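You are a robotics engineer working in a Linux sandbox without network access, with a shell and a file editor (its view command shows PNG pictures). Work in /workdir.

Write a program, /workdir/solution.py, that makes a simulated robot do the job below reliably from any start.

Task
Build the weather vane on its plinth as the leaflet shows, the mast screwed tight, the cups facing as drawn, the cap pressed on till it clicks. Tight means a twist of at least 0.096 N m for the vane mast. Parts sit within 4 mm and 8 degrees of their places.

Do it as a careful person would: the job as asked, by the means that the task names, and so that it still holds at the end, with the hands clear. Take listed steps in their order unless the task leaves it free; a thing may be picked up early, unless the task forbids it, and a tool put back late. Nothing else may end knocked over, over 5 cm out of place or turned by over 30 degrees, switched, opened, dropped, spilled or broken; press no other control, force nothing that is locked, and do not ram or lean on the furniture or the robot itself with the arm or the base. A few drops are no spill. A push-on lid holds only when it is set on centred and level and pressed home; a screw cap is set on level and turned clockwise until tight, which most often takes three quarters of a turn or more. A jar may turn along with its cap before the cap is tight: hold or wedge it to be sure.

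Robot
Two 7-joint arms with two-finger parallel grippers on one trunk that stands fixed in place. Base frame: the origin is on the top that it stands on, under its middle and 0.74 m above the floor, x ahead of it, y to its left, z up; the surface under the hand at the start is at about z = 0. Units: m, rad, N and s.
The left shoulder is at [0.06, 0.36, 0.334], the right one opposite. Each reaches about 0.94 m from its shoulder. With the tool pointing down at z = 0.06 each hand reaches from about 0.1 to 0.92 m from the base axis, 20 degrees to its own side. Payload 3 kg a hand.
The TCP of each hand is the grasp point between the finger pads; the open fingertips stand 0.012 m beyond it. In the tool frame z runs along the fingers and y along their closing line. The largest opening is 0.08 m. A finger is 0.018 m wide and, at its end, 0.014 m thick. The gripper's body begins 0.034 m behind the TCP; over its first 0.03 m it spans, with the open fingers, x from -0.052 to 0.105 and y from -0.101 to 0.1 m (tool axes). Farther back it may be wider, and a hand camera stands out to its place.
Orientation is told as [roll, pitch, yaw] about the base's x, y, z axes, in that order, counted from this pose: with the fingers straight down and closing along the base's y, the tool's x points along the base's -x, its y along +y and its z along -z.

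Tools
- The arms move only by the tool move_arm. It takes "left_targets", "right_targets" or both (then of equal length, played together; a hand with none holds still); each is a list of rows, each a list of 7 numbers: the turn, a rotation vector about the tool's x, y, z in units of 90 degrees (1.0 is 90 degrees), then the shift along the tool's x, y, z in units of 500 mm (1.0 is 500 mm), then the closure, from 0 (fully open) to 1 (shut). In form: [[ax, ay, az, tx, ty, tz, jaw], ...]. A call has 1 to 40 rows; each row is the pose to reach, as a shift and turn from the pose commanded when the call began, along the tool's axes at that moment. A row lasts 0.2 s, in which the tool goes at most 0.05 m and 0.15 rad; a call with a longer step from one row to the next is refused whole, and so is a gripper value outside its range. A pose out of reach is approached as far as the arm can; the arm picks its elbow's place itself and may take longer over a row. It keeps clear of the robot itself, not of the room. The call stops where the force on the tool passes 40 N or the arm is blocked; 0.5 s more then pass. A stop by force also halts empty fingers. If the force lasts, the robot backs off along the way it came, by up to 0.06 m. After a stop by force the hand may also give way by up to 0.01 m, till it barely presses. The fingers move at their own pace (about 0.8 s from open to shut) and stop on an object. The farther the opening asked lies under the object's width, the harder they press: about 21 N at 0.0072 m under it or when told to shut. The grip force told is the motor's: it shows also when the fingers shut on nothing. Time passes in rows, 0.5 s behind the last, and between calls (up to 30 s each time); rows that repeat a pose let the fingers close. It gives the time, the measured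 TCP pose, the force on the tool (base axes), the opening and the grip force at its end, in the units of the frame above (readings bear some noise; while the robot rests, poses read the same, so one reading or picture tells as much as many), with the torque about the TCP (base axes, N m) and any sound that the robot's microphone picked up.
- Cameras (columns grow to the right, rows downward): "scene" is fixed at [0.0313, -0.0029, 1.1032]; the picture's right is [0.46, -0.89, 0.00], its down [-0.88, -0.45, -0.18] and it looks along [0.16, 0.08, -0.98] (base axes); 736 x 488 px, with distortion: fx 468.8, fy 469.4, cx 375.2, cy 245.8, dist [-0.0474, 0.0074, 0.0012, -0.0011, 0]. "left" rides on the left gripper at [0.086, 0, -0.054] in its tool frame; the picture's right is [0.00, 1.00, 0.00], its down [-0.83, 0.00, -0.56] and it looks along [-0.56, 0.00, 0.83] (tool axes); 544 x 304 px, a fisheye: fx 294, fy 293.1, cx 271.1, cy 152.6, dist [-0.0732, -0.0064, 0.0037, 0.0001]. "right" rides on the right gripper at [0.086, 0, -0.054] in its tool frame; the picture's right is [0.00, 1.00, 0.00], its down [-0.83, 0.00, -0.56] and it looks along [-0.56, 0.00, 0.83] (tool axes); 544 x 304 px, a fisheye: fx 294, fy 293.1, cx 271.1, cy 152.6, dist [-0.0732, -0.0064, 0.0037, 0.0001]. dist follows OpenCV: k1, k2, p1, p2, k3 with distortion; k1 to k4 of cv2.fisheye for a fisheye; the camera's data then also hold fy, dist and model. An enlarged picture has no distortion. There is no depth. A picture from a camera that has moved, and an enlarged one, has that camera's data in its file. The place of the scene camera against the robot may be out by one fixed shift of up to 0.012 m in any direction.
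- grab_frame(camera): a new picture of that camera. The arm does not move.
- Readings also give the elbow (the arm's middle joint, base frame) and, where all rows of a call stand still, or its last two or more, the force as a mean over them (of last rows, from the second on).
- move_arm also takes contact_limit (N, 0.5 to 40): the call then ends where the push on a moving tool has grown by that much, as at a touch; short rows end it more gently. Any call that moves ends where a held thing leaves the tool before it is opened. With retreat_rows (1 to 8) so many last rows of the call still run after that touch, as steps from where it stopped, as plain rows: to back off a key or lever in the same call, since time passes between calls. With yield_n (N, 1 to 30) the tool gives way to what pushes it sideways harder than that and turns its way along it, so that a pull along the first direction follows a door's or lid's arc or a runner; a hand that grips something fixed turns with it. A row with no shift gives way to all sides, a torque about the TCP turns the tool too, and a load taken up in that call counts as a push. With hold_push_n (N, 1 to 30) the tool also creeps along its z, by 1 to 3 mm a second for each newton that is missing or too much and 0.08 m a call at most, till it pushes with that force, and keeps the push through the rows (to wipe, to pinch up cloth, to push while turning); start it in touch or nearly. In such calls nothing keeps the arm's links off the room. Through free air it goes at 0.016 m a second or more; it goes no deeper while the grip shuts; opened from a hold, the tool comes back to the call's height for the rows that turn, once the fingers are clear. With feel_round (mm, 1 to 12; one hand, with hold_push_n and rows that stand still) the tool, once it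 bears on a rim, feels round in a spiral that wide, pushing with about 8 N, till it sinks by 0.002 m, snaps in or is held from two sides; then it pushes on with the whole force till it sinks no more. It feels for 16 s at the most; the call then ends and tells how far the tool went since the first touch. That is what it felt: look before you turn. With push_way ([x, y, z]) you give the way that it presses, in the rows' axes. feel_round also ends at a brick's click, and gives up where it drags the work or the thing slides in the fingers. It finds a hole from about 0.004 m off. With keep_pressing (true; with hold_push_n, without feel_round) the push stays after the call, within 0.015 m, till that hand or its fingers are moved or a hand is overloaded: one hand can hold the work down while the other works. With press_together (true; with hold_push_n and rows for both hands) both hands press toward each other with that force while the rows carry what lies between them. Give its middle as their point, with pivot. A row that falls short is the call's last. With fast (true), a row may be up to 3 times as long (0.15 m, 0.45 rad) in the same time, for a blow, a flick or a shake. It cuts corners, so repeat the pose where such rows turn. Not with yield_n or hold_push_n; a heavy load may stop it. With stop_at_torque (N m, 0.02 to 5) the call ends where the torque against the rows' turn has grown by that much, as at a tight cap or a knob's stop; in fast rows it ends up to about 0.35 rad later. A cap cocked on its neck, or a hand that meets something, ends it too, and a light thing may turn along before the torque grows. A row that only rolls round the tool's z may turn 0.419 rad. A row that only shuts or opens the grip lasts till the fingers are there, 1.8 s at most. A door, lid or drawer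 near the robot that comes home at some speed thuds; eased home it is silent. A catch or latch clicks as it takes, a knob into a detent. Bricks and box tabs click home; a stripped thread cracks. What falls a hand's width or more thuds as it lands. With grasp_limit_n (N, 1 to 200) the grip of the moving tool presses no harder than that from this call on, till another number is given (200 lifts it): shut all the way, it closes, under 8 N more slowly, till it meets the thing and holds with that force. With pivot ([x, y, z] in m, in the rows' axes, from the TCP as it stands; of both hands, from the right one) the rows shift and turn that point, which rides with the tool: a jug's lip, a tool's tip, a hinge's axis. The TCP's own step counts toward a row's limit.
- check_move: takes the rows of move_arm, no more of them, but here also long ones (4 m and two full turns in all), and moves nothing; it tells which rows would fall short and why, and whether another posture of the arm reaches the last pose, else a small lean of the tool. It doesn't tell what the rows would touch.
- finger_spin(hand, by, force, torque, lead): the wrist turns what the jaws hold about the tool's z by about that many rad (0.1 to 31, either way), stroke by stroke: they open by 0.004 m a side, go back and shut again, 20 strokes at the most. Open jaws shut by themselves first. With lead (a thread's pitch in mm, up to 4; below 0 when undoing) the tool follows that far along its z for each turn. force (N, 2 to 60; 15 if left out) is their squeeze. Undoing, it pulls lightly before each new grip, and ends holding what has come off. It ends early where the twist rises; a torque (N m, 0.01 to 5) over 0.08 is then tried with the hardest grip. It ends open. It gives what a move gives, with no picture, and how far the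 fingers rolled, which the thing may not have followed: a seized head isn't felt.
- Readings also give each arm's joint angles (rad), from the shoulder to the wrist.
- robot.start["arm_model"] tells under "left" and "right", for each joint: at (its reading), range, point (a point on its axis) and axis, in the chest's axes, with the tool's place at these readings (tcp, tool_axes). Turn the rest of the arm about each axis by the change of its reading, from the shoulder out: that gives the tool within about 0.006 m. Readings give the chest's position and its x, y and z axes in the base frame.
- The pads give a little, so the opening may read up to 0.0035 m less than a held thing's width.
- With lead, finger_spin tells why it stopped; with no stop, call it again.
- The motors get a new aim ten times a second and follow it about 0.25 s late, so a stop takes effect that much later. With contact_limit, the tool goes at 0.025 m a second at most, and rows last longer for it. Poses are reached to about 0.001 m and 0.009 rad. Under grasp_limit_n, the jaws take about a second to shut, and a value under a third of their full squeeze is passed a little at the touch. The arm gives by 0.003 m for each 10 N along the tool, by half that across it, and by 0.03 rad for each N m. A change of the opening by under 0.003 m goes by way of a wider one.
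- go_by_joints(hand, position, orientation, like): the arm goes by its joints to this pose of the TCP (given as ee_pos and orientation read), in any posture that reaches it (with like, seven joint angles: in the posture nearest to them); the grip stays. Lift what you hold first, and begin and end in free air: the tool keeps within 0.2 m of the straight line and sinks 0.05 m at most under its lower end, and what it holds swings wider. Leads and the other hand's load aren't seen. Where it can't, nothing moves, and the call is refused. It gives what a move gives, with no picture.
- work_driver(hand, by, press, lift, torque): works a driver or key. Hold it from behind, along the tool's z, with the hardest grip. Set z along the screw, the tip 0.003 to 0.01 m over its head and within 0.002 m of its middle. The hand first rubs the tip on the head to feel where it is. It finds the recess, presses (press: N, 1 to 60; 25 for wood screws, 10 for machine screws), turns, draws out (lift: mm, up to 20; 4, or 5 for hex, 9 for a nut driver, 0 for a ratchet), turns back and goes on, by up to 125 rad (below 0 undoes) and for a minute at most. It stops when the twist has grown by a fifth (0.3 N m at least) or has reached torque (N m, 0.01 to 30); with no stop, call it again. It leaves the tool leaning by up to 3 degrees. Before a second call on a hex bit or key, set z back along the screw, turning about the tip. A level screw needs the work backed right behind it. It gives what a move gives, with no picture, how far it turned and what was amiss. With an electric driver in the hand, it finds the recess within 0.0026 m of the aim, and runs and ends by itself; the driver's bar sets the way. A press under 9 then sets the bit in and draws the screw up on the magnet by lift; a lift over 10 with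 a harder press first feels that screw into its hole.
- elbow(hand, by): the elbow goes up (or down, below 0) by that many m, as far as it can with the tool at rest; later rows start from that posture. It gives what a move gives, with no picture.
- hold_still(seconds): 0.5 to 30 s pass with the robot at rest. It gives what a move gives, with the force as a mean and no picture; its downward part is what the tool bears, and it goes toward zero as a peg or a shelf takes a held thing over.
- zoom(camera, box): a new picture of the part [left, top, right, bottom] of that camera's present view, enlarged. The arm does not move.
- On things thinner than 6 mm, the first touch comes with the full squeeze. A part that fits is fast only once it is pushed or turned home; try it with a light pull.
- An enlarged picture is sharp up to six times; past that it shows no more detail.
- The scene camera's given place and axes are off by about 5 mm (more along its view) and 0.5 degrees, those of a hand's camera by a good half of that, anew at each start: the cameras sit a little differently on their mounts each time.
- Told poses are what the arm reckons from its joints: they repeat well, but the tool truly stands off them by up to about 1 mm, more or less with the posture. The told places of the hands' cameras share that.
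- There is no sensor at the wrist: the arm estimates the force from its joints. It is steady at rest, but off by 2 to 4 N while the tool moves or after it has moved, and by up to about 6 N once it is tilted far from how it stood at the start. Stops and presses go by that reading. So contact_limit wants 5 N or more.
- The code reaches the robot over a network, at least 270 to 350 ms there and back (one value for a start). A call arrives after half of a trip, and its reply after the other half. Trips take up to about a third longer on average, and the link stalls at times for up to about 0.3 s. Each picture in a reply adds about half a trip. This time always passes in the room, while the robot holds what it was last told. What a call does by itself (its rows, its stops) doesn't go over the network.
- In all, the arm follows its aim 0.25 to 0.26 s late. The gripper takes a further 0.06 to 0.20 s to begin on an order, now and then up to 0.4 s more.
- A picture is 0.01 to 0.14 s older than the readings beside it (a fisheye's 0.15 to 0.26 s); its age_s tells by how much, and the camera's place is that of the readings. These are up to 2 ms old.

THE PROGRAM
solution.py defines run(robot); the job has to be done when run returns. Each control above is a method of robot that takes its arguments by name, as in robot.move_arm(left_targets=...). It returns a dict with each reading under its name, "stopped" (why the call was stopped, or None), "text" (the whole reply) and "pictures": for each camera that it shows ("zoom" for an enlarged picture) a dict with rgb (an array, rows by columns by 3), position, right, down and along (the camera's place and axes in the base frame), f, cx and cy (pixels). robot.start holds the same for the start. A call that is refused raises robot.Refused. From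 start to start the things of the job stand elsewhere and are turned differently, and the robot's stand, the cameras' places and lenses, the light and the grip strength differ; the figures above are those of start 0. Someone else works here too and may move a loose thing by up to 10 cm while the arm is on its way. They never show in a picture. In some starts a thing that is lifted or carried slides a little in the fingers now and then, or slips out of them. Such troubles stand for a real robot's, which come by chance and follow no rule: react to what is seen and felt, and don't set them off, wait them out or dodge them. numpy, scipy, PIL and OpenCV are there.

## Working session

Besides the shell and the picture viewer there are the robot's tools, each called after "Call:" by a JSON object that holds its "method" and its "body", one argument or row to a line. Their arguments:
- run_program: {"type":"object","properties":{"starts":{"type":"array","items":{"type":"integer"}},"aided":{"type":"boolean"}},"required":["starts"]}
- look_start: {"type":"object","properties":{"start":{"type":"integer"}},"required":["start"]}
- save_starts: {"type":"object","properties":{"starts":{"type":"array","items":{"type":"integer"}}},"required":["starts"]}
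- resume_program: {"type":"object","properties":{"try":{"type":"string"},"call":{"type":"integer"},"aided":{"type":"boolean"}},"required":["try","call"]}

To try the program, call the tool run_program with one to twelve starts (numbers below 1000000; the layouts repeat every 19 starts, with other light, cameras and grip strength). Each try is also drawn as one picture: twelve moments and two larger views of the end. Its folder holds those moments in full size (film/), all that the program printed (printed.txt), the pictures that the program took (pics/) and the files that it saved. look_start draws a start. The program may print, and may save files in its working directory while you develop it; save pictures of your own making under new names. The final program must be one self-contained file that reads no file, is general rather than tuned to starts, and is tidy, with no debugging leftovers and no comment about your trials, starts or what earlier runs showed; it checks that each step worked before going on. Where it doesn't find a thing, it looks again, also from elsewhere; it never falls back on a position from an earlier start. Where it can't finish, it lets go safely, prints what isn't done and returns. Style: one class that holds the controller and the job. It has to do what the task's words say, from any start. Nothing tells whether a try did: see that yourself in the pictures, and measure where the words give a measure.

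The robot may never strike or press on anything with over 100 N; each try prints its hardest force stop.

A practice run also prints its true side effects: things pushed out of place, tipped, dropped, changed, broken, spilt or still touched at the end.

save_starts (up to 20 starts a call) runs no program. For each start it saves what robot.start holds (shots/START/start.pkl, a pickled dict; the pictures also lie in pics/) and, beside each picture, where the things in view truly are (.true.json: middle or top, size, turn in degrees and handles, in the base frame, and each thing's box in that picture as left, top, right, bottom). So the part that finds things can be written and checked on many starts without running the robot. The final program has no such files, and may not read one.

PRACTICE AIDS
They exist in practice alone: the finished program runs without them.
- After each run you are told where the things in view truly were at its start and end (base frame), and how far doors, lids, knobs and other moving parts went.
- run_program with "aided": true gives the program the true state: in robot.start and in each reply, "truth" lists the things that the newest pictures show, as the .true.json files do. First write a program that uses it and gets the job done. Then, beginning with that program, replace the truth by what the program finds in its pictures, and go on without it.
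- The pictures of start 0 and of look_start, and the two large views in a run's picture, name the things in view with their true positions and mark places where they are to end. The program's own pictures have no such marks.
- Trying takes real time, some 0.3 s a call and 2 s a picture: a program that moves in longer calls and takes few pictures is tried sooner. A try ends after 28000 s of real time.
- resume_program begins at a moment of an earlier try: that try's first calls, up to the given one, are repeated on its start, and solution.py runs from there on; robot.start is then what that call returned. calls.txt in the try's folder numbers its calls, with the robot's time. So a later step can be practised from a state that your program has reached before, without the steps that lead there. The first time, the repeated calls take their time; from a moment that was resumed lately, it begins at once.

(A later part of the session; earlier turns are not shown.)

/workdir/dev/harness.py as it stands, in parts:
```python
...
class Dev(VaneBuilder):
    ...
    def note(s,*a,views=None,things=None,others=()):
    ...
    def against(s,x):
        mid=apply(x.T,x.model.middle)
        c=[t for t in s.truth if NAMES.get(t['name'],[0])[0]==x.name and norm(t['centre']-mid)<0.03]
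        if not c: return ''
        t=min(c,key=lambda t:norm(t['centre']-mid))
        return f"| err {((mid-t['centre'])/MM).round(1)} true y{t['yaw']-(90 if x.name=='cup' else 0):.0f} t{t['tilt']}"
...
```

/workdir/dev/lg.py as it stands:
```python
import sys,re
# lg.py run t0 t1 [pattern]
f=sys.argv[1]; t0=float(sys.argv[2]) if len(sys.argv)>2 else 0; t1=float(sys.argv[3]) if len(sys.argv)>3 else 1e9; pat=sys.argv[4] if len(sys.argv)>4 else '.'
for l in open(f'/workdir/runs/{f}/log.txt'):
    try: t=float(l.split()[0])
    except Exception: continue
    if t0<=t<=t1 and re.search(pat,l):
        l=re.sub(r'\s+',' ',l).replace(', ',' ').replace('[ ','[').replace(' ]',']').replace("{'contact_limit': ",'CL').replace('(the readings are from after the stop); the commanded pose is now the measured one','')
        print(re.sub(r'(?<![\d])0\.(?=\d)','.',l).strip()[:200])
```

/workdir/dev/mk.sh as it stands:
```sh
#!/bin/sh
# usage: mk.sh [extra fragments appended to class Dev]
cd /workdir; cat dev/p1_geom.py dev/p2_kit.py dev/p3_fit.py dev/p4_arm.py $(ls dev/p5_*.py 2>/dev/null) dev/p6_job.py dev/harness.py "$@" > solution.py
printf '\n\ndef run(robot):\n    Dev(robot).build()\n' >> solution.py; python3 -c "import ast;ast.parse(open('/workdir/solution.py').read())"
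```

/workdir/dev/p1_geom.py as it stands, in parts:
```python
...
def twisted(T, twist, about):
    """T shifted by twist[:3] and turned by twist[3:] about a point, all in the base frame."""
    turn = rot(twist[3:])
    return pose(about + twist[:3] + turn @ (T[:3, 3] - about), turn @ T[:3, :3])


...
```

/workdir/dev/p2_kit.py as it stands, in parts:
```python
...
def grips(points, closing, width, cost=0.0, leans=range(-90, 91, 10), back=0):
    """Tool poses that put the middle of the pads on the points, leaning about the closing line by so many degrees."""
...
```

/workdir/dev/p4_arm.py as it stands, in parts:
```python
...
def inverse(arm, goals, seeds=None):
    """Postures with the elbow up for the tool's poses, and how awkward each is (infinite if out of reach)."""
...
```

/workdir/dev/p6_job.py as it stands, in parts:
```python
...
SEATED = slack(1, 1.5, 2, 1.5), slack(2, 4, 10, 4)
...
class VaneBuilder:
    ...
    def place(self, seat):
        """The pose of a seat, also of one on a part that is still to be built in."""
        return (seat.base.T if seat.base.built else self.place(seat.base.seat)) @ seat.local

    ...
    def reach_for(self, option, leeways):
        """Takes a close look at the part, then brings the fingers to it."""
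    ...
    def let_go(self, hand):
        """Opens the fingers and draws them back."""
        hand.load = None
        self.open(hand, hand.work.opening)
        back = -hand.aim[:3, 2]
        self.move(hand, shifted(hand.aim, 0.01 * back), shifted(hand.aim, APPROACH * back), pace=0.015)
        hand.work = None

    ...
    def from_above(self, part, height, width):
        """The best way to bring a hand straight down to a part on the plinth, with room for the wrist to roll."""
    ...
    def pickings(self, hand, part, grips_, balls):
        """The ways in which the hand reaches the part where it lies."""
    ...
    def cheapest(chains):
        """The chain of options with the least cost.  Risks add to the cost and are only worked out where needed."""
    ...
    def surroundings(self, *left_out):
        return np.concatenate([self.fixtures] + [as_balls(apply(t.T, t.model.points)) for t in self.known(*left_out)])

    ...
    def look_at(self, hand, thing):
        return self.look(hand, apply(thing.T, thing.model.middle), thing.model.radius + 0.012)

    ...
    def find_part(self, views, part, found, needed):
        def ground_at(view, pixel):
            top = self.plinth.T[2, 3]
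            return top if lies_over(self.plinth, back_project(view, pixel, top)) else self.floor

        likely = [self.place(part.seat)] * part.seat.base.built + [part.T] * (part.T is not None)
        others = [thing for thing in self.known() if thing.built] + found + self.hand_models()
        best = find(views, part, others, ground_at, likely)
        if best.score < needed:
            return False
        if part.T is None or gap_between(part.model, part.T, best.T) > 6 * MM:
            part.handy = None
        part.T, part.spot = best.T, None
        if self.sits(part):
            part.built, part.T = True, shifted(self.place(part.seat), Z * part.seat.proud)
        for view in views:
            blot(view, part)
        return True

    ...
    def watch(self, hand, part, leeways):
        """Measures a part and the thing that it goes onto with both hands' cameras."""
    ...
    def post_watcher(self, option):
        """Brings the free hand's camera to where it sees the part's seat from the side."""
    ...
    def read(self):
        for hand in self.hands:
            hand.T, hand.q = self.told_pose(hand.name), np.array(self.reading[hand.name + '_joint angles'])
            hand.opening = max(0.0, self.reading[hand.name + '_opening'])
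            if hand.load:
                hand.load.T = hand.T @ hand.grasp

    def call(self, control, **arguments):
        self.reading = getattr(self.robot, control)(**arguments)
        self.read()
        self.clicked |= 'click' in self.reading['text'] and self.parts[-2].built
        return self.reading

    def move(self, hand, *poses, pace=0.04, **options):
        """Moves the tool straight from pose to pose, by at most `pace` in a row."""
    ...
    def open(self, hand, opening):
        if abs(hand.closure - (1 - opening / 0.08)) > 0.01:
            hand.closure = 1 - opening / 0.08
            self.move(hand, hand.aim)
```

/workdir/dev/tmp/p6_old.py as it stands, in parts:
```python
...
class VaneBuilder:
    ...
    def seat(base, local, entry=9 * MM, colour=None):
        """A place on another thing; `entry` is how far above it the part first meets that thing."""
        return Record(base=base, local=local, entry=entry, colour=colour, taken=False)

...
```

View /workdir/runs/011_start3/film.png

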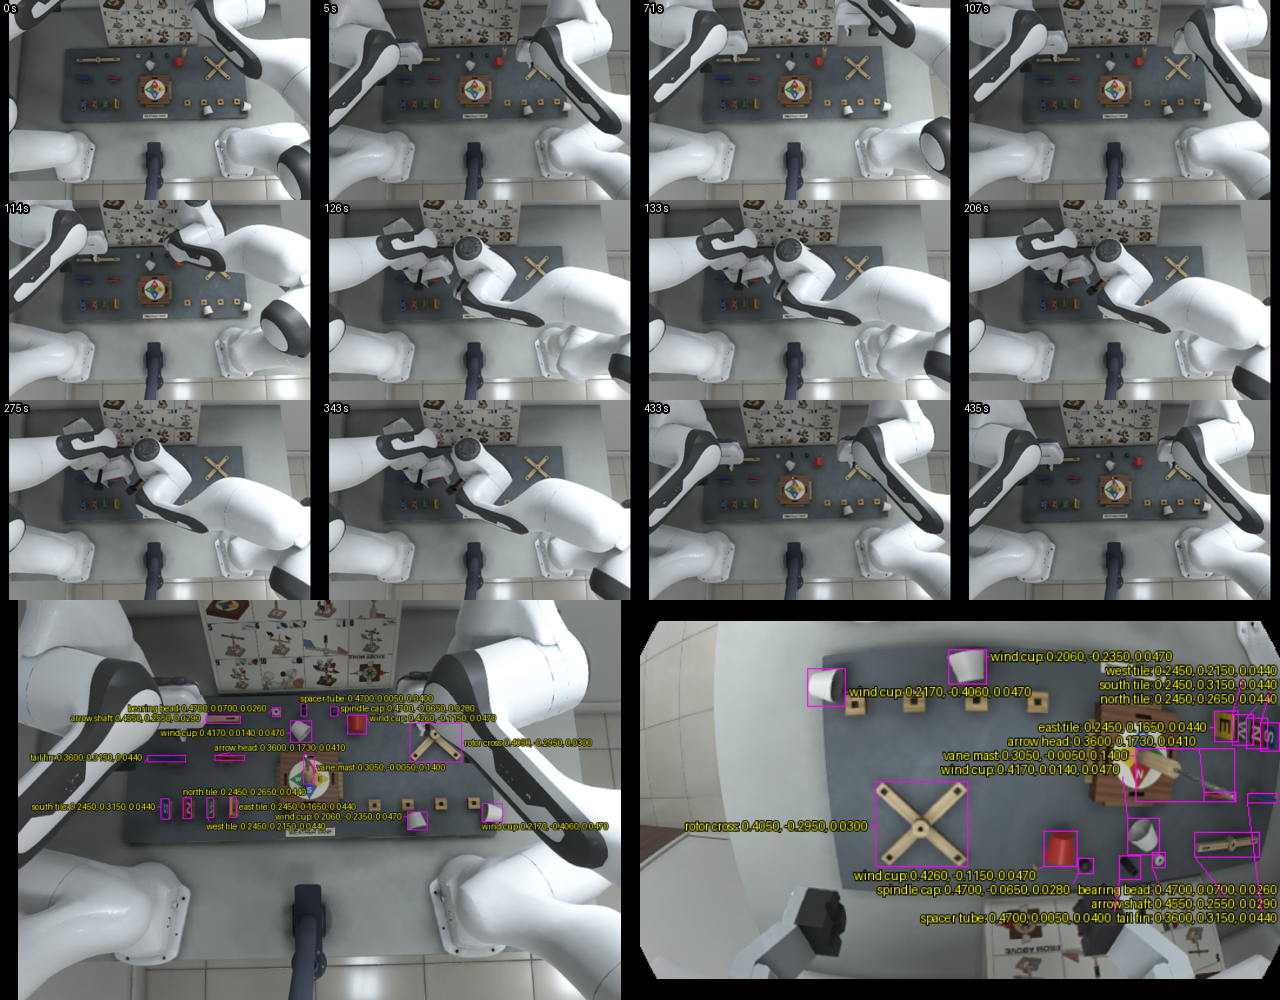

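```bash
cd /workdir; sed -n '70,78p' runs/011_start7/calls.txt; python3 - <<'E'
s=open('dev/p6_job.py').read()
s=s.replace("likely = [self.place(part.seat)] * part.seat.base.built + [part.T] * (part.T is not None)","likely = [T for T in (self.place(part.seat) if part.seat.base.built else None, part.T) if T is not None]")
open('dev/p6_job.py','w').write(s)
E
cat > dev/x1.py <<'E'
    def peek(s,hand,mast,tag):
        s.look_at(hand.other,mast); s.note('X',tag,'M',s.reading[hand.name+'_moment'],s.against(mast))
    def tighten(s,mast):
        option=s.from_above(mast,173,6); hand=option.hand
        s.reach_for(option,SEATED)
        for k in range(2):
            reply=s.call('finger_spin',hand=hand.name,by=(30,12)[k],force=60,torque=0.14,lead=1.0)
            hand.aim,hand.closure=hand.T,1-hand.opening/0.08
            s.peek(hand,mast,'spin')
            if reply['stopped']: break
        s.let_go(hand); mast.T=s.place(mast.seat)
        opts=[o for h in s.hands for o in s.pickings(h,mast,grips([(0,0,72)],Y,20),s.surroundings(mast))]
        for o in opts: o.cost+=inverse(o.hand.arm,twisted(o.T,np.array([0,0,0,0,0,-0.5]),o.T[:3,3]),o.q)[1][0]
        option=s.cheapest([[o] for o in opts])[0]; hand=option.hand
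        s.reach_for(option,SEATED); s.post_watcher(option); s.open(hand,0); s.peek(hand,mast,'shut')
        m0=s.reading[hand.name+'_moment'][2]
        for k in range(14):
            s.move(hand,twisted(hand.aim,np.array([0,0,0,0,0,-np.radians(2.5)]),mast.T[:3,3])); s.peek(hand,mast,f'turn {k}')
            if s.reading[hand.name+'_moment'][2]-m0>0.3: break
        s.let_go(hand); s.peek(hand,mast,'free'); s.watch(hand,mast,SEATED); mast.fast=True; mast.T=s.place(mast.seat)
E
sh dev/mk.sh dev/x1.py
```

```text
70 131.7 s move_arm
71 132.0 s zoom
72 132.6 s zoom
73 134.3 s move_arm
74 136.2 s go_by_joints
75 136.5 s zoom
76 139.2 s move_arm
77 199.6 s finger_spin
78 267.9 s finger_spin
```

Call:
{"method": "run_program", "body": {
  "starts": [7,3,10],
  "aided": true
}}

```text
start 7: the program ran to its end; ended at 1396 s after 769 calls; force stops 0; side effects: none; picture: runs/012_start7/film.png
truly, at the start (base frame, m): north tile middle [0.245, 0.265, 0.044], turned 0.0 degrees; east tile middle [0.245, 0.165, 0.044], turned 0.0 degrees; south tile middle [0.245, 0.315, 0.044], turned 0.0 degrees; west tile middle [0.245, 0.215, 0.044], turned 0.0 degrees; bearing bead middle [0.47, 0.07, 0.026], turned -90.0 degrees; arrow shaft middle [0.455, 0.255, 0.029], turned -90.0 degrees; arrow head middle [0.36, 0.173, 0.041], turned -90.0 degrees; tail fin middle [0.36, 0.315, 0.044], turned -90.0 degrees; spacer tube middle [0.47, 0.005, 0.04], turned -90.0 degrees; rotor cross middle [0.405, -0.295, 0.03], turned -45.0 degrees; wind cup middle [0.193, -0.256, 0.047], turned -121.0 degrees; wind cup middle [0.344, -0.118, 0.047], turned 93.0 degrees; wind cup middle [0.243, -0.188, 0.047], turned 71.0 degrees; wind cup middle [0.2, -0.345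, 0.047], turned 21.0 degrees; vane mast middle [0.47, -0.14, 0.115], turned -90.0 degrees; spindle cap middle [0.47, -0.065, 0.028], turned -90.0 degrees
truly, at the end (base frame, m): north tile middle [0.358, -0.005, 0.056], turned -90.0 degrees; east tile middle [0.305, -0.058, 0.056], turned 0.0 degrees; south tile middle [0.253, -0.005, 0.056], turned -90.0 degrees; west tile middle [0.306, 0.048, 0.056], turned 0.0 degrees; bearing bead middle [0.306, -0.005, 0.135], turned -149.0 degrees; arrow shaft middle [0.305, -0.005, 0.152], turned 88.0 degrees; arrow head middle [0.301, -0.096, 0.169], turned -93.0 degrees; tail fin middle [0.308, 0.085, 0.172], turned -92.0 degrees; spacer tube middle [0.305, -0.005, 0.183], turned -29.0 degrees; rotor cross middle [0.305, -0.005, 0.215], turned 0.0 degrees; wind cup middle [0.305, -0.071, 0.232], turned -90.0 degrees; wind cup middle [0.306, 0.061, 0.232], turned 90.0 degrees; wind cup middle [0.239, -0.004, 0.232], turned 180.0 degrees; wind cup middle [0.371, -0.006, 0.232], turned 0.0 degrees; vane mast middle [0.305, -0.005, 0.14], turned -59.0 degrees; spindle cap middle [0.305, -0.005, 0.237], turned 126.0 degrees
fin: the fin is not to be seen at its seat; trying again
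fin: the head sticks on its way in; trying again
fin: the head does not sit right; trying again
cup: the cup does not sit right; trying again
cap: the cap has not clicked home; trying again
cap: the cap has not clicked home; trying again
cap: the cap has not clicked home; trying again
cap: the cap has not clicked home; trying again
cap: the cap has not clicked home; trying again
cap: the cap has not clicked home; trying again
Stopped, as the cap has not clicked home.
Not done: black cap.

start 3: the program ran to its end; ended at 1446 s after 784 calls; force stops 0; side effects: none; picture: runs/012_start3/film.png
truly, at the start (base frame, m): north tile middle [0.245, 0.265, 0.044], turned 0.0 degrees; east tile middle [0.245, 0.165, 0.044], turned 0.0 degrees; south tile middle [0.245, 0.315, 0.044], turned 0.0 degrees; west tile middle [0.245, 0.215, 0.044], turned 0.0 degrees; bearing bead middle [0.47, 0.07, 0.026], turned -90.0 degrees; arrow shaft middle [0.455, 0.255, 0.029], turned -90.0 degrees; arrow head middle [0.36, 0.173, 0.041], turned -90.0 degrees; tail fin middle [0.36, 0.315, 0.044], turned -90.0 degrees; spacer tube middle [0.47, 0.005, 0.04], turned -90.0 degrees; rotor cross middle [0.405, -0.295, 0.03], turned -45.0 degrees; wind cup middle [0.426, -0.115, 0.047], turned 89.0 degrees; wind cup middle [0.417, 0.014, 0.047], turned -42.0 degrees; wind cup middle [0.206, -0.235, 0.047], turned -79.0 degrees; wind cup middle [0.217, -0.406, 0.047], turned 170.0 degrees; vane mast middle [0.47, -0.14, 0.115], turned -90.0 degrees; spindle cap middle [0.47, -0.065, 0.028], turned -90.0 degrees
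truly, at the end (base frame, m): north tile middle [0.358, -0.005, 0.056], turned -91.0 degrees; east tile middle [0.305, -0.058, 0.056], turned 0.0 degrees; south tile middle [0.253, -0.005, 0.056], turned -90.0 degrees; west tile middle [0.306, 0.048, 0.056], turned 0.0 degrees; bearing bead middle [0.305, -0.004, 0.135], turned -158.0 degrees; arrow shaft middle [0.305, -0.005, 0.152], turned 87.0 degrees; arrow head middle [0.3, -0.097, 0.169], turned -93.0 degrees; tail fin middle [0.31, 0.084, 0.172], turned -93.0 degrees; spacer tube middle [0.305, -0.005, 0.183], turned 0.0 degrees; rotor cross middle [0.305, -0.005, 0.215], turned 0.0 degrees; wind cup middle [0.305, -0.071, 0.232], turned -90.0 degrees; wind cup middle [0.305, 0.061, 0.232], turned 90.0 degrees; wind cup middle [0.371, -0.005, 0.232], turned 0.0 degrees; wind cup middle [0.239, -0.004, 0.232], turned -180.0 degrees; vane mast middle [0.305, -0.005, 0.14], turned -59.0 degrees; spindle cap middle [0.305, -0.005, 0.237], turned -66.0 degrees
fin: the head does not sit right; trying again
cross: the cross slipped out of the fingers; trying again
cap: the cap has not clicked home; trying again
cap: the cap has not clicked home; trying again
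cap: the cap has not clicked home; trying again
cap: the cap has not clicked home; trying again
cap: the cap has not clicked home; trying again
cap: the cap has not clicked home; trying again
Stopped, as the cap has not clicked home.
Not done: black cap.

start 10: the program ran to its end; ended at 1194 s after 602 calls; force stops 0; side effects: none; picture: runs/012_start10/film.png
truly, at the start (base frame, m): north tile middle [0.245, 0.265, 0.044], turned 0.0 degrees; east tile middle [0.245, 0.165, 0.044], turned 0.0 degrees; south tile middle [0.245, 0.315, 0.044], turned 0.0 degrees; west tile middle [0.245, 0.215, 0.044], turned 0.0 degrees; bearing bead middle [0.47, 0.07, 0.026], turned -90.0 degrees; arrow shaft middle [0.455, 0.255, 0.029], turned -90.0 degrees; arrow head middle [0.36, 0.173, 0.041], turned -90.0 degrees; tail fin middle [0.36, 0.315, 0.044], turned -90.0 degrees; spacer tube middle [0.47, 0.005, 0.04], turned -90.0 degrees; rotor cross middle [0.405, -0.295, 0.03], turned -45.0 degrees; wind cup middle [0.223, -0.338, 0.047], turned 79.0 degrees; wind cup middle [0.29, -0.111, 0.047], turned -117.0 degrees; wind cup middle [0.356, -0.111, 0.047], turned 121.0 degrees; wind cup middle [0.21, -0.239, 0.047], turned -36.0 degrees; vane mast middle [0.47, -0.14, 0.115], turned -90.0 degrees; spindle cap middle [0.47, -0.065, 0.028], turned -90.0 degrees
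truly, at the end (base frame, m): north tile middle [0.358, -0.004, 0.056], turned 90.0 degrees; east tile middle [0.305, -0.058, 0.056], turned 0.0 degrees; south tile middle [0.252, -0.004, 0.056], turned -90.0 degrees; west tile middle [0.305, 0.048, 0.056], turned 0.0 degrees; bearing bead middle [0.305, -0.004, 0.135], turned -155.0 degrees; arrow shaft middle [0.305, -0.005, 0.153], turned 91.0 degrees; arrow head middle [0.306, -0.09, 0.185], turned -90.0 degrees; tail fin middle [0.304, 0.086, 0.168], turned -90.0 degrees; spacer tube middle [0.47, 0.005, 0.04], turned -90.0 degrees; rotor cross middle [0.405, -0.295, 0.03], turned -45.0 degrees; wind cup middle [0.223, -0.338, 0.047], turned 79.0 degrees; wind cup middle [0.346, -0.384, 0.047], turned 101.0 degrees; wind cup middle [0.356, -0.111, 0.047], turned 121.0 degrees; wind cup middle [0.306, -0.245, 0.047], turned 95.0 degrees; vane mast middle [0.305, -0.005, 0.14], turned -61.0 degrees; spindle cap middle [0.475, -0.225, 0.028], turned -83.0 degrees
fin: the fin does not sit right; trying again
fin: the head sticks on its way in; trying again
fin: the head sticks on its way in; trying again
fin: the head is not to be seen at its seat; trying again
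fin: a part is not to be seen; trying again
fin: a part is not to be seen; trying again
fin: a part is not to be seen; trying again
Stopped, as a part is not to be seen.
Not done: red head, black spacer, wood cross, white cup, white cup, white cup, red cup, black cap.
```

```bash
cd /workdir; for s in 7 3 10; do echo == $s; grep -h -E " X |fing" runs/012_start$s/log.txt | sed -E 's/\s+/ /g; s/\| err \[[^]]*\]//; s/\{.*\}//; s/ \[0\.3[^]]*\] \[[^]]*\] F//' | cut -c1-190 | head -20; done
```

```text
== 7
 187.1 60 fing l [-0.7, -0.7, -1.4] op 0.0125 0.1  fingers rolled: 18.5 strokes: 7
 187.1 X spin M [0.1, -0.12, 0.04]  true y-26 t0
 239.8 62 fing l [-0.6, 0.0, -2.6] op 0.0125 0.0  fingers rolled: 12.008 strokes: 5
 239.8 X spin M [0.06, -0.05, 0.01]  true y-40 t0
 266.6 X shut M [0.11, -0.06, 0.08]  true y-40 t0
 268.3 X turn 0 M [0.11, -0.12, -0.04]  true y-42 t0
 269.9 X turn 1 M [0.06, 0.04, -0.14]  true y-43 t0
 271.5 X turn 2 M [0.19, 0.14, -0.19]  true y-45 t0
 273.1 X turn 3 M [0.16, -0.04, -0.1]  true y-45 t0
 274.7 X turn 4 M [0.07, -0.05, 0.06]  true y-46 t0
 276.4 X turn 5 M [-0.04, 0.05, 0.12]  true y-48 t0
 278.0 X turn 6 M [0.05, 0.02, 0.14]  true y-49 t0
 279.6 X turn 7 M [0.14, -0.03, -0.05]  true y-51 t0
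 281.2 X turn 8 M [0.02, -0.02, 0.04]  true y-52 t0
 282.9 X turn 9 M [0.11, 0.08, 0.01]  true y-54 t0
 284.4 X turn 10 M [0.03, -0.05, -0.05]  true y-55 t0
 286.1 X turn 11 M [0.14, 0.01, -0.08]  true y-57 t0
 287.7 X turn 12 M [-0.04, -0.24, -0.18]  true y-58 t0
 289.3 X turn 13 M [-0.04, -0.21, -0.16]  true y-59 t0
 293.2 X free M [0.08, -0.18, -0.36]  true y-59 t0
== 3
 213.1 59 fing r [0.2, 0.7, -0.9] op 0.0123 0.0  fingers rolled: 18.151 strokes: 7
 213.1 X spin M [-0.01, 0.01, 0.04]  true y-11 t0
 268.1 61 fing r [1.3, -0.5, -0.1] op 0.0123 0.0  fingers rolled: 12.008 strokes: 5
 268.1 X spin M [0.14, 0.05, -0.01]  true y-43 t0
 298.6 X shut M [0.19, 0.2, 0.12]  true y-43 t0
 300.1 X turn 0 M [0.3, 0.29, 0.26]  true y-45 t0
 301.7 X turn 1 M [0.27, 0.16, 0.21]  true y-47 t0
 303.2 X turn 2 M [0.18, 0.17, 0.29]  true y-50 t0
 304.8 X turn 3 M [0.36, 0.11, 0.18]  true y-52 t0
 306.3 X turn 4 M [0.21, 0.08, 0.33]  true y-55 t0
 308.1 X turn 5 M [0.33, 0.06, 0.29]  true y-57 t0
 309.6 X turn 6 M [0.31, -0.01, 0.22]  true y-60 t0
 311.2 X turn 7 M [0.42, -0.03, 0.35]  true y-60 t0
 312.7 X turn 8 M [0.32, -0.01, 0.42]  true y-60 t0
 314.3 X turn 9 M [0.33, 0.14, 0.17]  true y-60 t0
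 315.8 X turn 10 M [0.33, 0.1, 0.21]  true y-60 t0
 317.3 X turn 11 M [0.33, 0.04, 0.32]  true y-60 t0
 318.9 X turn 12 M [0.24, -0.04, 0.47]  true y-60 t0
 322.7 X free M [0.26, 0.09, 0.03]  true y-60 t0
 826.1 !! TROUBLE the cross slipped out of the fingers
== 10
 245.8 90 fing r [-0.3, 0.6, -0.3] op 0.0122 0.0  head pan, tilt: [-0.11, 1.056] fingers rolled: 18.151 strokes: 7
 245.8 X spin M [-0.37, 0.07, 0.15]  true y-19 t0
 312.1 92 fing r [0.4, 0.9, -0.1] op 0.012 0.0  head pan, tilt: [-0.11, 1.056] fingers rolled: 12.008 strokes: 7
 312.1 X spin M [-0.32, -0.13, 0.02]  true y-53 t0
 340.3 X shut M [-0.11, -0.24, 0.29]  true y-53 t0
 342.0 X turn 0 M [0.09, -0.17, 0.35]  true y-55 t0
 343.6 X turn 1 M [0.13, -0.43, 0.37]  true y-58 t0
 345.2 X turn 2 M [0.02, -0.3, 0.26]  true y-61 t0
 346.9 X turn 3 M [0.22, -0.16, 0.24]  true y-62 t0
 348.5 X turn 4 M [0.07, -0.4, 0.19]  true y-62 t0
 350.1 X turn 5 M [0.04, -0.45, 0.44]  true y-62 t0
 351.7 X turn 6 M [0.05, -0.5, 0.34]  true y-62 t0
 353.3 X turn 7 M [0.05, -0.29, 0.1]  true y-62 t0
 354.9 X turn 8 M [-0.03, -0.26, 0.27]  true y-62 t0
 356.6 X turn 9 M [0.03, -0.28, 0.45]  true y-62 t0
 358.2 X turn 10 M [0.17, -0.53, 0.33]  true y-62 t0
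 359.9 X turn 11 M [-0.01, -0.38, 0.44]  true y-62 t0
 361.9 X turn 12 M [-0.08, -0.22, 0.42]  true y-62 t0
 363.9 X turn 13 M [0.0, -0.35, 0.33]  true y-62 t0
 367.6 X free M [0.1, -0.42, -0.17]  true y-62 t0
```

View /workdir/runs/012_start7/film.png

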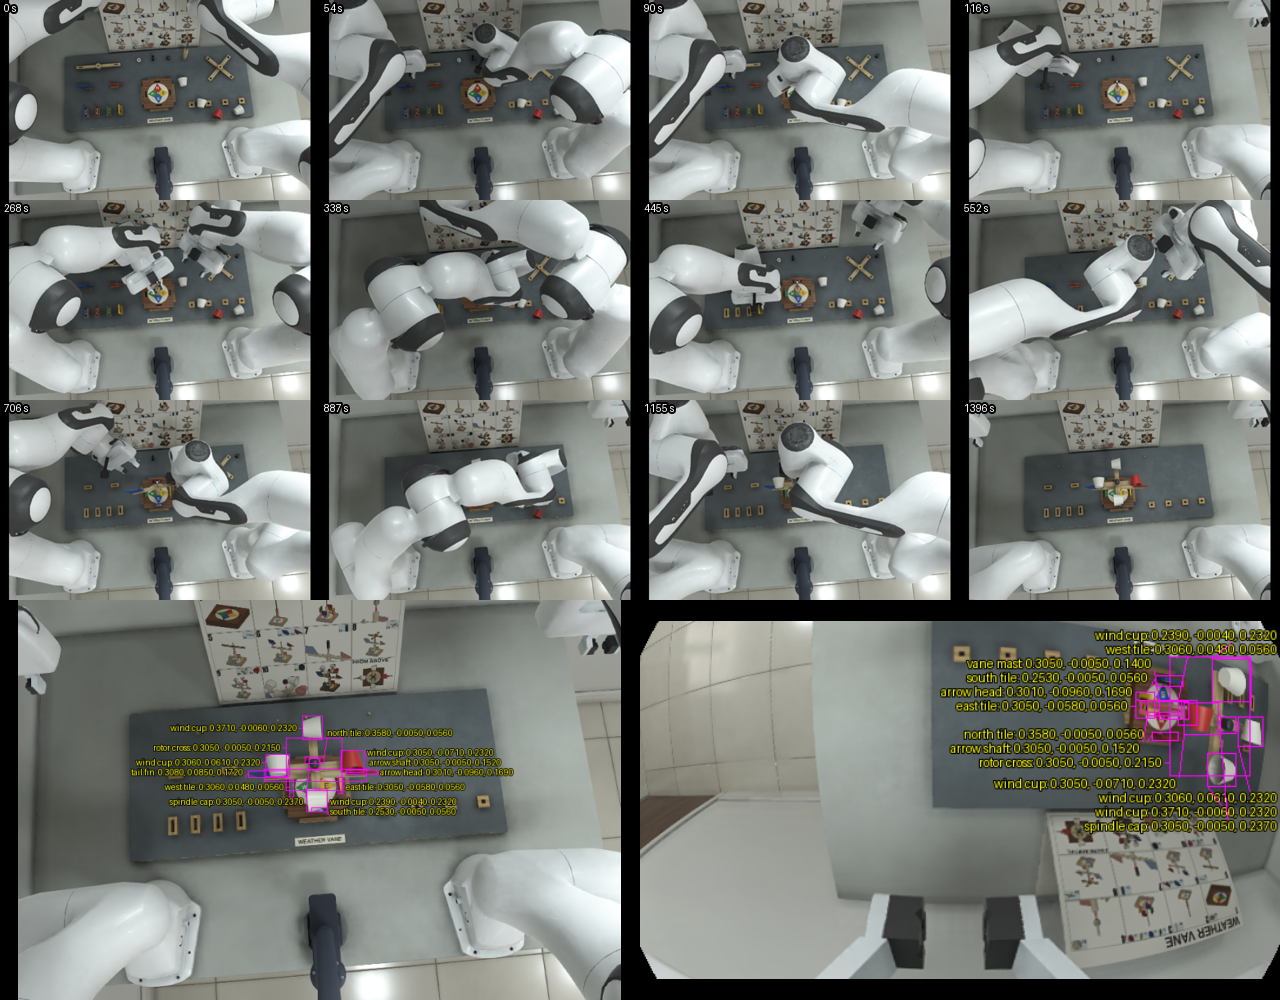

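```bash
cd /workdir; ls -la --time-style=full-iso runs/012_start*/log.txt runs/012_start*/v001.jpg | awk '{print $7,$9}'; grep -i -h -E "click|crack|thud|sound|heard" runs/012_start*/log.txt | grep -v TROUBLE | cut -c1-260 | head; T=$(grep -m1 "advance cap" runs/012_start7/log.txt | awk '{print $1}'); python3 dev/lg.py 012_start7 $T $(python3 -c "print($T+75)") | grep -v go_b | cut -c1-165
```

```text
22:39:59.416650347 runs/012_start10/log.txt
22:04:13.862311598 runs/012_start10/v001.jpg
22:46:22.806338379 runs/012_start3/log.txt
22:06:22.926262566 runs/012_start3/v001.jpg
22:46:00.141723753 runs/012_start7/log.txt
22:04:25.248746190 runs/012_start7/v001.jpg
1187.5     634 move l [0.3064, -0.0052, 0.2586] [0.002, -0.021, -1.581] F [0.2, -0.9, 4.4] op 0.0 22.1 {'contact_limit': 12}   heard: snap stopped in row 13 (left hand): the force on the tool changed by as much as was asked; the commanded pose now lies on the 
1133.4     619 move r [0.3052, -0.0042, 0.2583] [-0.005, -0.017, 1.566] F [0.0, -0.2, 2.8] op 0.0 17.2 {'contact_limit': 12}   heard: snap stopped in row 13 (right hand): the force on the tool changed by as much as was asked; the commanded pose now lies on the
1079.4 585 move r [.356 -.0874 .2821] [.487 .732 .335] F [-.6 -.9 -.8] op .0466 .0
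1079.4 #136 M cup seat m.90 [304.9 -71.4 233.4] y179.9 t.4 off [.1 0. .4] | err [.9 -.4 1.4] true y-180 t0
1079.4 M cross seat m.92 [305.5 -5.5 215.3] y-.2 t.3 d.2 | err [.5 -.5 .3] true y0 t0
1079.4 == advance cap call 587 load [None None]
1079.4 option black cap right to None w18 tilt10 cost.2 drop0 at [457. -387. 35.]
1083.4 588 move r [.3558 -.0873 .2821] [.487 .732 .335] F [.3 -1.2 -.9] op .0365 .0 cpu 1.6
1085.8 #137 M cap rest m.83 [457.1 -385.1 27.3] y-.5 t.2 d1.8 | err [1.1 -.1 -.7] true y61 t0
1089.0 591 move r [.4575 -.3852 .0344] [.005 .176 -.004] F [.9 1.3 2.3] op .0365 .0
1090.5 592 move r [.4575 -.3852 .0343] [.003 .176 -.012] F [.1 1.2 3.1] op .017 21.6
1092.5 593 move r [.4572 -.3852 .084] [.003 .176 -.012] F [1.0 -1.6 -1.7] op .017 21.8
1092.5 == advance cap call 593 load [None 'cap']
1092.5 #138 M cap held m.94 [456.8 -385.1 77.6] y-.6 t.1 d.6 | err [.8 -.1 -.4] true y61 t0
1092.5 option black cap right to mast w17 tilt10 cost.8 drop0 at [305. -5. 242.]
1105.9 watcher left dist .29 way -127 down 31
1105.9 #139 M cap held m.75W [304.5 -5.2 268.5] y-.6 t.5 off [-.7 -1.8 33.9] | err [-.5 .8 .5] true y123 t0
1105.9 M mast fix m.71W [305.3 -3.5 138.6] y-.6 t.0 d1.7 | err [.3 1.5 -1.4] true y-59 t0
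1109.2 601 move r [.306 -.0031 .2574] [.012 .171 1.037] F [.5 -.5 2.1] op .0168 21.6
1109.2 #140 M cap held m.78W [305.8 -3. 248.5] y-1.1 t.5 off [-.4 -.7 12.9] | err [.8 1. -.5] true y123 t1
1109.2 M mast fix m.87W [305.6 -3.5 139.6] y-.7 t.7 d1.0 | err [.6 1.5 -.4] true y-59 t0
1113.0 604 move r [.3059 -.0029 .2509] [.007 .161 1.045] F [-1.6 -1.0 3.7] op .0168 22.0
1113.0 #141 M cap held m.80W [305.9 -2.5 241.7] y.1 t.2 off [-.3 -.5 6.] | err [.9 1.5 -.3] true y124 t1
1113.0 M mast fix m.91W [305.6 -3.4 139.7] y-.6 t.9 d.2 | err [.6 1.6 -.3] true y-59 t0
1115.7 607 move r [.3059 -.003 .2476] [.007 .161 1.045] F [-2.0 -2.1 2.1] op .0168 21.7 CL10}
1115.7 #142 M cap held m.78W [305.9 -3. 238.7] y.7 t.1 off [-.3 -1.1 3.] | err [.9 1. -.3] true y124 t1
1115.7 M mast fix m.89W [305.7 -3.3 139.7] y-.6 t1.0 d.1 | err [.7 1.7 -.3] true y-59 t0
1118.9 610 move r [.3059 -.003 .2476] [.007 .161 1.045] F [-1.7 -1.2 .9] op .0288 .0
1120.8 611 move r [.3113 .0057 .3065] [.007 .161 1.045] F [-.7 1.6 .5] op .0288 .0
1120.8 #143 M cap seat m.89W [305. -4.2 237.8] y-.1 t.7 off [.3 .5 2.5] | err [-0. .8 -.2] true y125 t0
1120.8 M mast fix m.77W [304.9 -4.8 139.3] y-.6 t.1 d1.7 | err [-.1 .2 -.7] true y-59 t0
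1120.8 == advance cap call 613 load [None None]
1120.8 option black cap right to None w0 tilt1 cost.1 drop0 at [305. -5. 265.]
1123.5 614 move r [.3113 .0057 .3063] [.007 .161 1.045] F [-.7 1.0 .9] op .0178 .1
1125.4 #144 M cap seat m.88 [305. -4.2 238.2] y-.2 t1.1 d.5 | err [-0. .8 .2] true y125 t0
1128.5 617 move r [.3048 -.0048 .2648] [-.005 -.019 1.565] F [-.7 -1.1 1.8] op .0178 .0
1129.9 618 move r [.3048 -.0048 .2649] [-.005 -.019 1.565] F [-.5 -.8 1.9] op .0 17.2
1133.4 619 move r [.3052 -.0042 .2583] [-.005 -.017 1.566] F [.0 -.2 2.8] op .0 17.2 CL12} heard: snap stopped in row 13 (right hand): the force on the tool changed 
1134.6 620 move r [.3038 -.0045 .2648] [-.005 -.019 1.566] F [.9 -.2 -.1] op .0 17.0
1139.0 621 move r [.3048 -.0042 .2583] [-.011 -.023 1.566] F [.2 .7 3.8] op .0 17.4 CL22} stopped in row 17 (right hand): the force on the tool changed by as much as
1140.2 622 move r [.3049 -.0053 .2653] [-.001 -.025 1.574] F [-.3 1.5 .6] op .0 17.7
1145.4 623 move r [.3051 -.0056 .2582] [.0 -.019 1.573] F [.0 1.4 3.7] op .0 16.7 CL32} stopped in row 21 (right hand): the force on the tool changed by as much as w
1146.6 624 move r [.3038 -.0044 .2652] [.0 -.021 1.573] F [.4 -.9 -.5] op .0 17.1
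1147.9 625 move r [.3038 -.0045 .265] [.0 -.021 1.564] F [.9 -.7 1.3] op .018 .0
1149.8 626 move r [.304 -.0059 .325] [.0 -.021 1.564] F [.2 .2 .1] op .018 .1
1149.8 #145 M cap seat m.88 [305. -4. 237.] y-.5 t.5 d1.8 | err [0. 1. -0.] true y125 t0
1149.8 !! TROUBLE the cap has not clicked home
1149.8 == advance cap call 627 load [None None] unsure
```

```bash
cd /workdir; cat > dev/lm.py <<'E'
import sys,re
# lm.py run from-pattern to-pattern : compact log between two 'advance' marks
f,a,b=sys.argv[1:4]; skip=sys.argv[4] if len(sys.argv)>4 else 'go_b'; on=False
for l in open(f'/workdir/runs/{f}/log.txt'):
    if not on and re.search(a,l): on=True
    elif on and re.search(b,l): break
    if on and not re.search(skip,l):
        l=re.sub(r'\s+',' ',l).replace(', ',' ').replace('[ ','[').replace(' ]',']').replace("{'contact_limit': ",'CL')
        l=re.sub(r'stopped in row.*','STOP',l)
        m=re.match(r' ?([\d.]+) (\d+) move (.) \[(.*?)\] \[.*?\] F (\[.*?\]) op ([\d.]+) [\d.-]+(.*)',l)
        if m: l=f"{m[2]} mv{m[3]} {' '.join('%.1f'%(float(x)*1e3) for x in m[4].split())} F{m[5]} o{float(m[6])*1e3:.1f}{m[7]}"
        else: l=re.sub(r'^ ?[\d.]+ (?=#|M |watcher|option)','',l).replace('| err ','e').replace('true ','T')
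        print(re.sub(r'(?<![\d])0\.(?=\d)','.',l).strip()[:150])
E
python3 dev/lm.py 012_start3 'advance fin' 'advance spacer' 'go_b|   S '
```

```text
613.3 == advance fin call 296 load [None None]
option blue fin left to None w4 tilt20 cost.7 drop0 at [360. 308. 55.]
297 mvl 305.3 -15.3 270.3 F[.0 -2.1 -.9] o22.4
#062 M fin rest m.99 [360.3 314.2 44.5] y-89.9 t.3 d1.7 e[.3 -.8 .5] Ty-90 t0
301 mvl 360.3 306.6 56.6 F[2.9 -.8 2.6] o22.4
302 mvl 360.2 306.5 56.6 F[2.2 -2.0 2.5] o3.5
303 mvl 360.0 306.6 106.3 F[-.9 -.4 .3] o3.5
625.6 == advance fin call 303 load ['fin' None]
#063 M fin held m1.00 [359.9 314.3 94.5] y-89.7 t.7 d.4 e[-.1 -.7 .5] Ty-90 t0
option blue fin left to shaft w4 tilt20 cost1.1 drop0 at [306. 77. 185.]
watcher right dist .33 way 142 down 25
#064 M fin held m.92 [306.1 85.5 208.2] y-90.6 t.6 off [-1.3 -.5 35.] e[.1 .5 1.2] Ty-91 t0
M shaft seat m.99 [305.7 -5. 153.] y-90.4 t.6 d.2 e[.7 -0. 0.] Ty90 t0
310 mvl 306.7 75.8 200.8 F[-.1 -.1 .5] o3.5
#065 M fin held m.91 [306.8 84. 189.2] y-90.6 t.3 off [.4 .3 16.2] e[.8 -0. 1.2] Ty-91 t0
M shaft seat m.94 [305.9 -5.1 153.1] y-90.4 t.4 d.2 e[.9 -.1 .1] Ty90 t0
313 mvl 306.6 76.2 191.3 F[-.1 -1.2 .0] o3.5
#066 M fin held m.96 [306.7 84.5 179.8] y-90.6 t.2 off [-.6 .2 6.5] e[.7 .5 .8] Ty-91 t0
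M shaft seat m.97 [305.8 -5.6 153.1] y-90.4 t.2 d.5 e[.8 -.6 .1] Ty89 t0
316 mvl 306.7 76.5 183.2 F[.5 -.7 2.7] o3.5 CL10}
#067 M fin held m.86 [306.8 84.9 171.8] y-90.6 t.5 off [-.4 .3 .6] e[.8 -.1 .8] Ty-91 t0
M shaft seat m.97 [305.8 -4.8 153.2] y-90.5 t1.6 d.8 e[.8 .2 .2] Ty89 t2
319 mvl 306.6 76.5 183.2 F[-.1 -1.1 1.3] o15.6
320 mvl 306.1 55.7 240.5 F[1.5 1.0 .3] o15.6
#068 M fin seat m.99 [306.7 85.5 169.1] y-90.6 t3.0 off [-.7 .3 -.2] e[.7 .5 1.1] Ty-91 t3
M shaft seat m.92 [305.7 -5.7 153.6] y-90.5 t2.7 d1.0 e[.7 -.7 .6] Ty89 t3
647.6 == advance fin call 322 load [None None]
option red head right to None w4 tilt0 cost.9 drop0 at [360. 189. 47.]
324 mvr 438.4 -80.0 307.5 F[.7 -1.1 .1] o22.0
#069 M head rest m1.00 [359.8 173.2 42.3] y-89.9 t.1 d1.9 e[-.2 .2 1.3] Ty-90 t0
328 mvr 360.1 188.2 49.6 F[-.5 .0 -1.7] o22.0
329 mvr 359.3 188.0 48.9 F[1.3 .9 -.3] o3.5
330 mvr 359.7 187.8 99.1 F[1.3 -1.5 -.8] o3.5
665.0 == advance fin call 330 load [None 'head']
#070 M head held m1.00 [359.7 172.7 92.6] y-90.0 t.9 d.5 e[-.3 -.3 1.6] Ty-90 t0
option red head right to shaft w4 tilt1 cost.6 drop0 at [305. -82. 181.]
334 mvl 359.5 379.9 520.0 F[2.9 .6 1.9] o79.9
watcher left dist .26 way -99 down 18
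#071 M head held m.93 [305.2 -97.1 209.] y-90.7 t1.1 off [.5 .7 34.8] e[.2 -.1 1.] Ty-91 t1
M shaft seat m.91 [305.1 -6.1 152.9] y-90.4 t3.3 d1.0 e[.1 -1.1 -.1] Ty89 t3
338 mvr 304.1 -82.7 197.3 F[.6 -.7 .2] o3.5
#072 M head held m.93 [304.2 -98.1 190.4] y-90.4 t.3 off [.3 .3 16.4] e[.2 -.1 .4] Ty-90 t0
M shaft seat m.82 [305. -6.7 152.7] y-90.6 t3.1 d.6 e[0. -1.7 -.3] Ty89 t3
341 mvr 304.2 -82.5 187.9 F[.6 1.1 -2.6] o3.5
#073 M head held m.92W [304.1 -97.9 181.4] y-90.8 t.5 off [-1. .2 9.7] e[.1 -.9 1.4] Ty-91 t0
M shaft seat m.75W [304.7 -7.3 152.6] y-90.5 t1.4 d.7 e[-.3 -2.3 -.4] Ty89 t1
344 mvr 304.1 -84.2 185.0 F[1.4 .7 -.9] o3.5
#074 M head held m.95W [304. -99.2 178.4] y-90.8 t.5 off [.2 .2 10.4] e[0. -.2 1.4] Ty-91 t1
M shaft seat m.77W [304.8 -6.6 152.8] y-90.5 t1.3 d.7 e[-.2 -1.6 .8] Ty89 t1
347 mvr 304.2 -84.0 181.4 F[.4 .3 .6] o3.5
#075 M head held m.85W [304.1 -99. 176.4] y-90.7 t1.2 off [.7 .3 11.5] e[.1 -0. 2.4] Ty-91 t0
M shaft seat m.75W [304.9 -6.5 152.5] y-90.7 t3.4 d.4 e[-.1 -1.5 -.5] Ty89 t4
350 mvr 303.7 -83.0 176.5 F[.6 -.5 -.6] o3.5
#076 M head held m.93 [303.6 -98. 171.1] y-90.5 t1.0 off [.8 -.1 1.1] e[-.4 0. 2.1] Ty-91 t1
M shaft seat m.89 [304.8 -5.6 153.5] y-90.8 t.5 d1.4 e[-.2 -.6 1.5] Ty89 t1
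353 mvr 303.8 -82.8 174.1 F[1.6 -.8 -.6] o3.5 CL10}
#077 M head held m.89 [303.6 -99.1 168.9] y-90.2 t1.7 off [2.8 -.3 1.8] e[-.4 -1.1 2.9] Ty-91 t1
M shaft seat m.88 [304.9 -5.1 153.6] y-90.8 t2.6 d.5 e[-.1 -.1 .6] Ty89 t3
356 mvr 304.2 -82.9 172.2 F[1.3 1.6 1.7] o3.5 CL10}
#078 M head held m.94 [304. -99.4 167.1] y-90.1 t2.8 off [3.6 -.5 2.1] e[0. -1.4 3.1] Ty-91 t1
M shaft seat m.86 [304.8 -5.2 153.5] y-90.3 t4.2 d.2 e[-.2 -.2 .5] Ty89 t4
359 mvr 304.3 -83.0 171.3 F[.9 1.3 5.7] o3.5 CL10}
#079 M head held m.95W [304.2 -98.9 166.5] y-90.1 t4.3 off [2.9 -3.6 -4.5] e[.2 -.9 3.5] Ty-91 t1
M shaft seat m.59W [304.5 -5.5 152.5] y-87.8 t.8 d1.1 e[-.5 -.5 -.5] Ty90 t5
362 mvr 300.9 -82.7 171.4 F[1.2 2.4 5.0] o3.5
363 mvr 301.1 -82.9 172.5 F[1.2 .1 -1.7] o15.6
364 mvr 299.7 -85.1 228.2 F[1.7 .5 -1.9] o15.6
#080 M head seat m.89W [299.2 -99.7 172.7] y-93.0 t6.3 off [3.1 -.6 -2.9] e[-.8 -3.7 -1.3] Ty-93 t3
M shaft seat m.73W [304.6 -6.9 154.6] y-93.1 t2.0 d2.5 e[-.4 -1.9 1.6] Ty87 t3
712.0 !! TROUBLE the head does not sit right
712.0 == advance fin call 366 load [None None] unsure
368 mvr 300.0 -84.8 228.7 F[.9 -.7 -1.1] o80.1
#081 survey 12 free 1484
```

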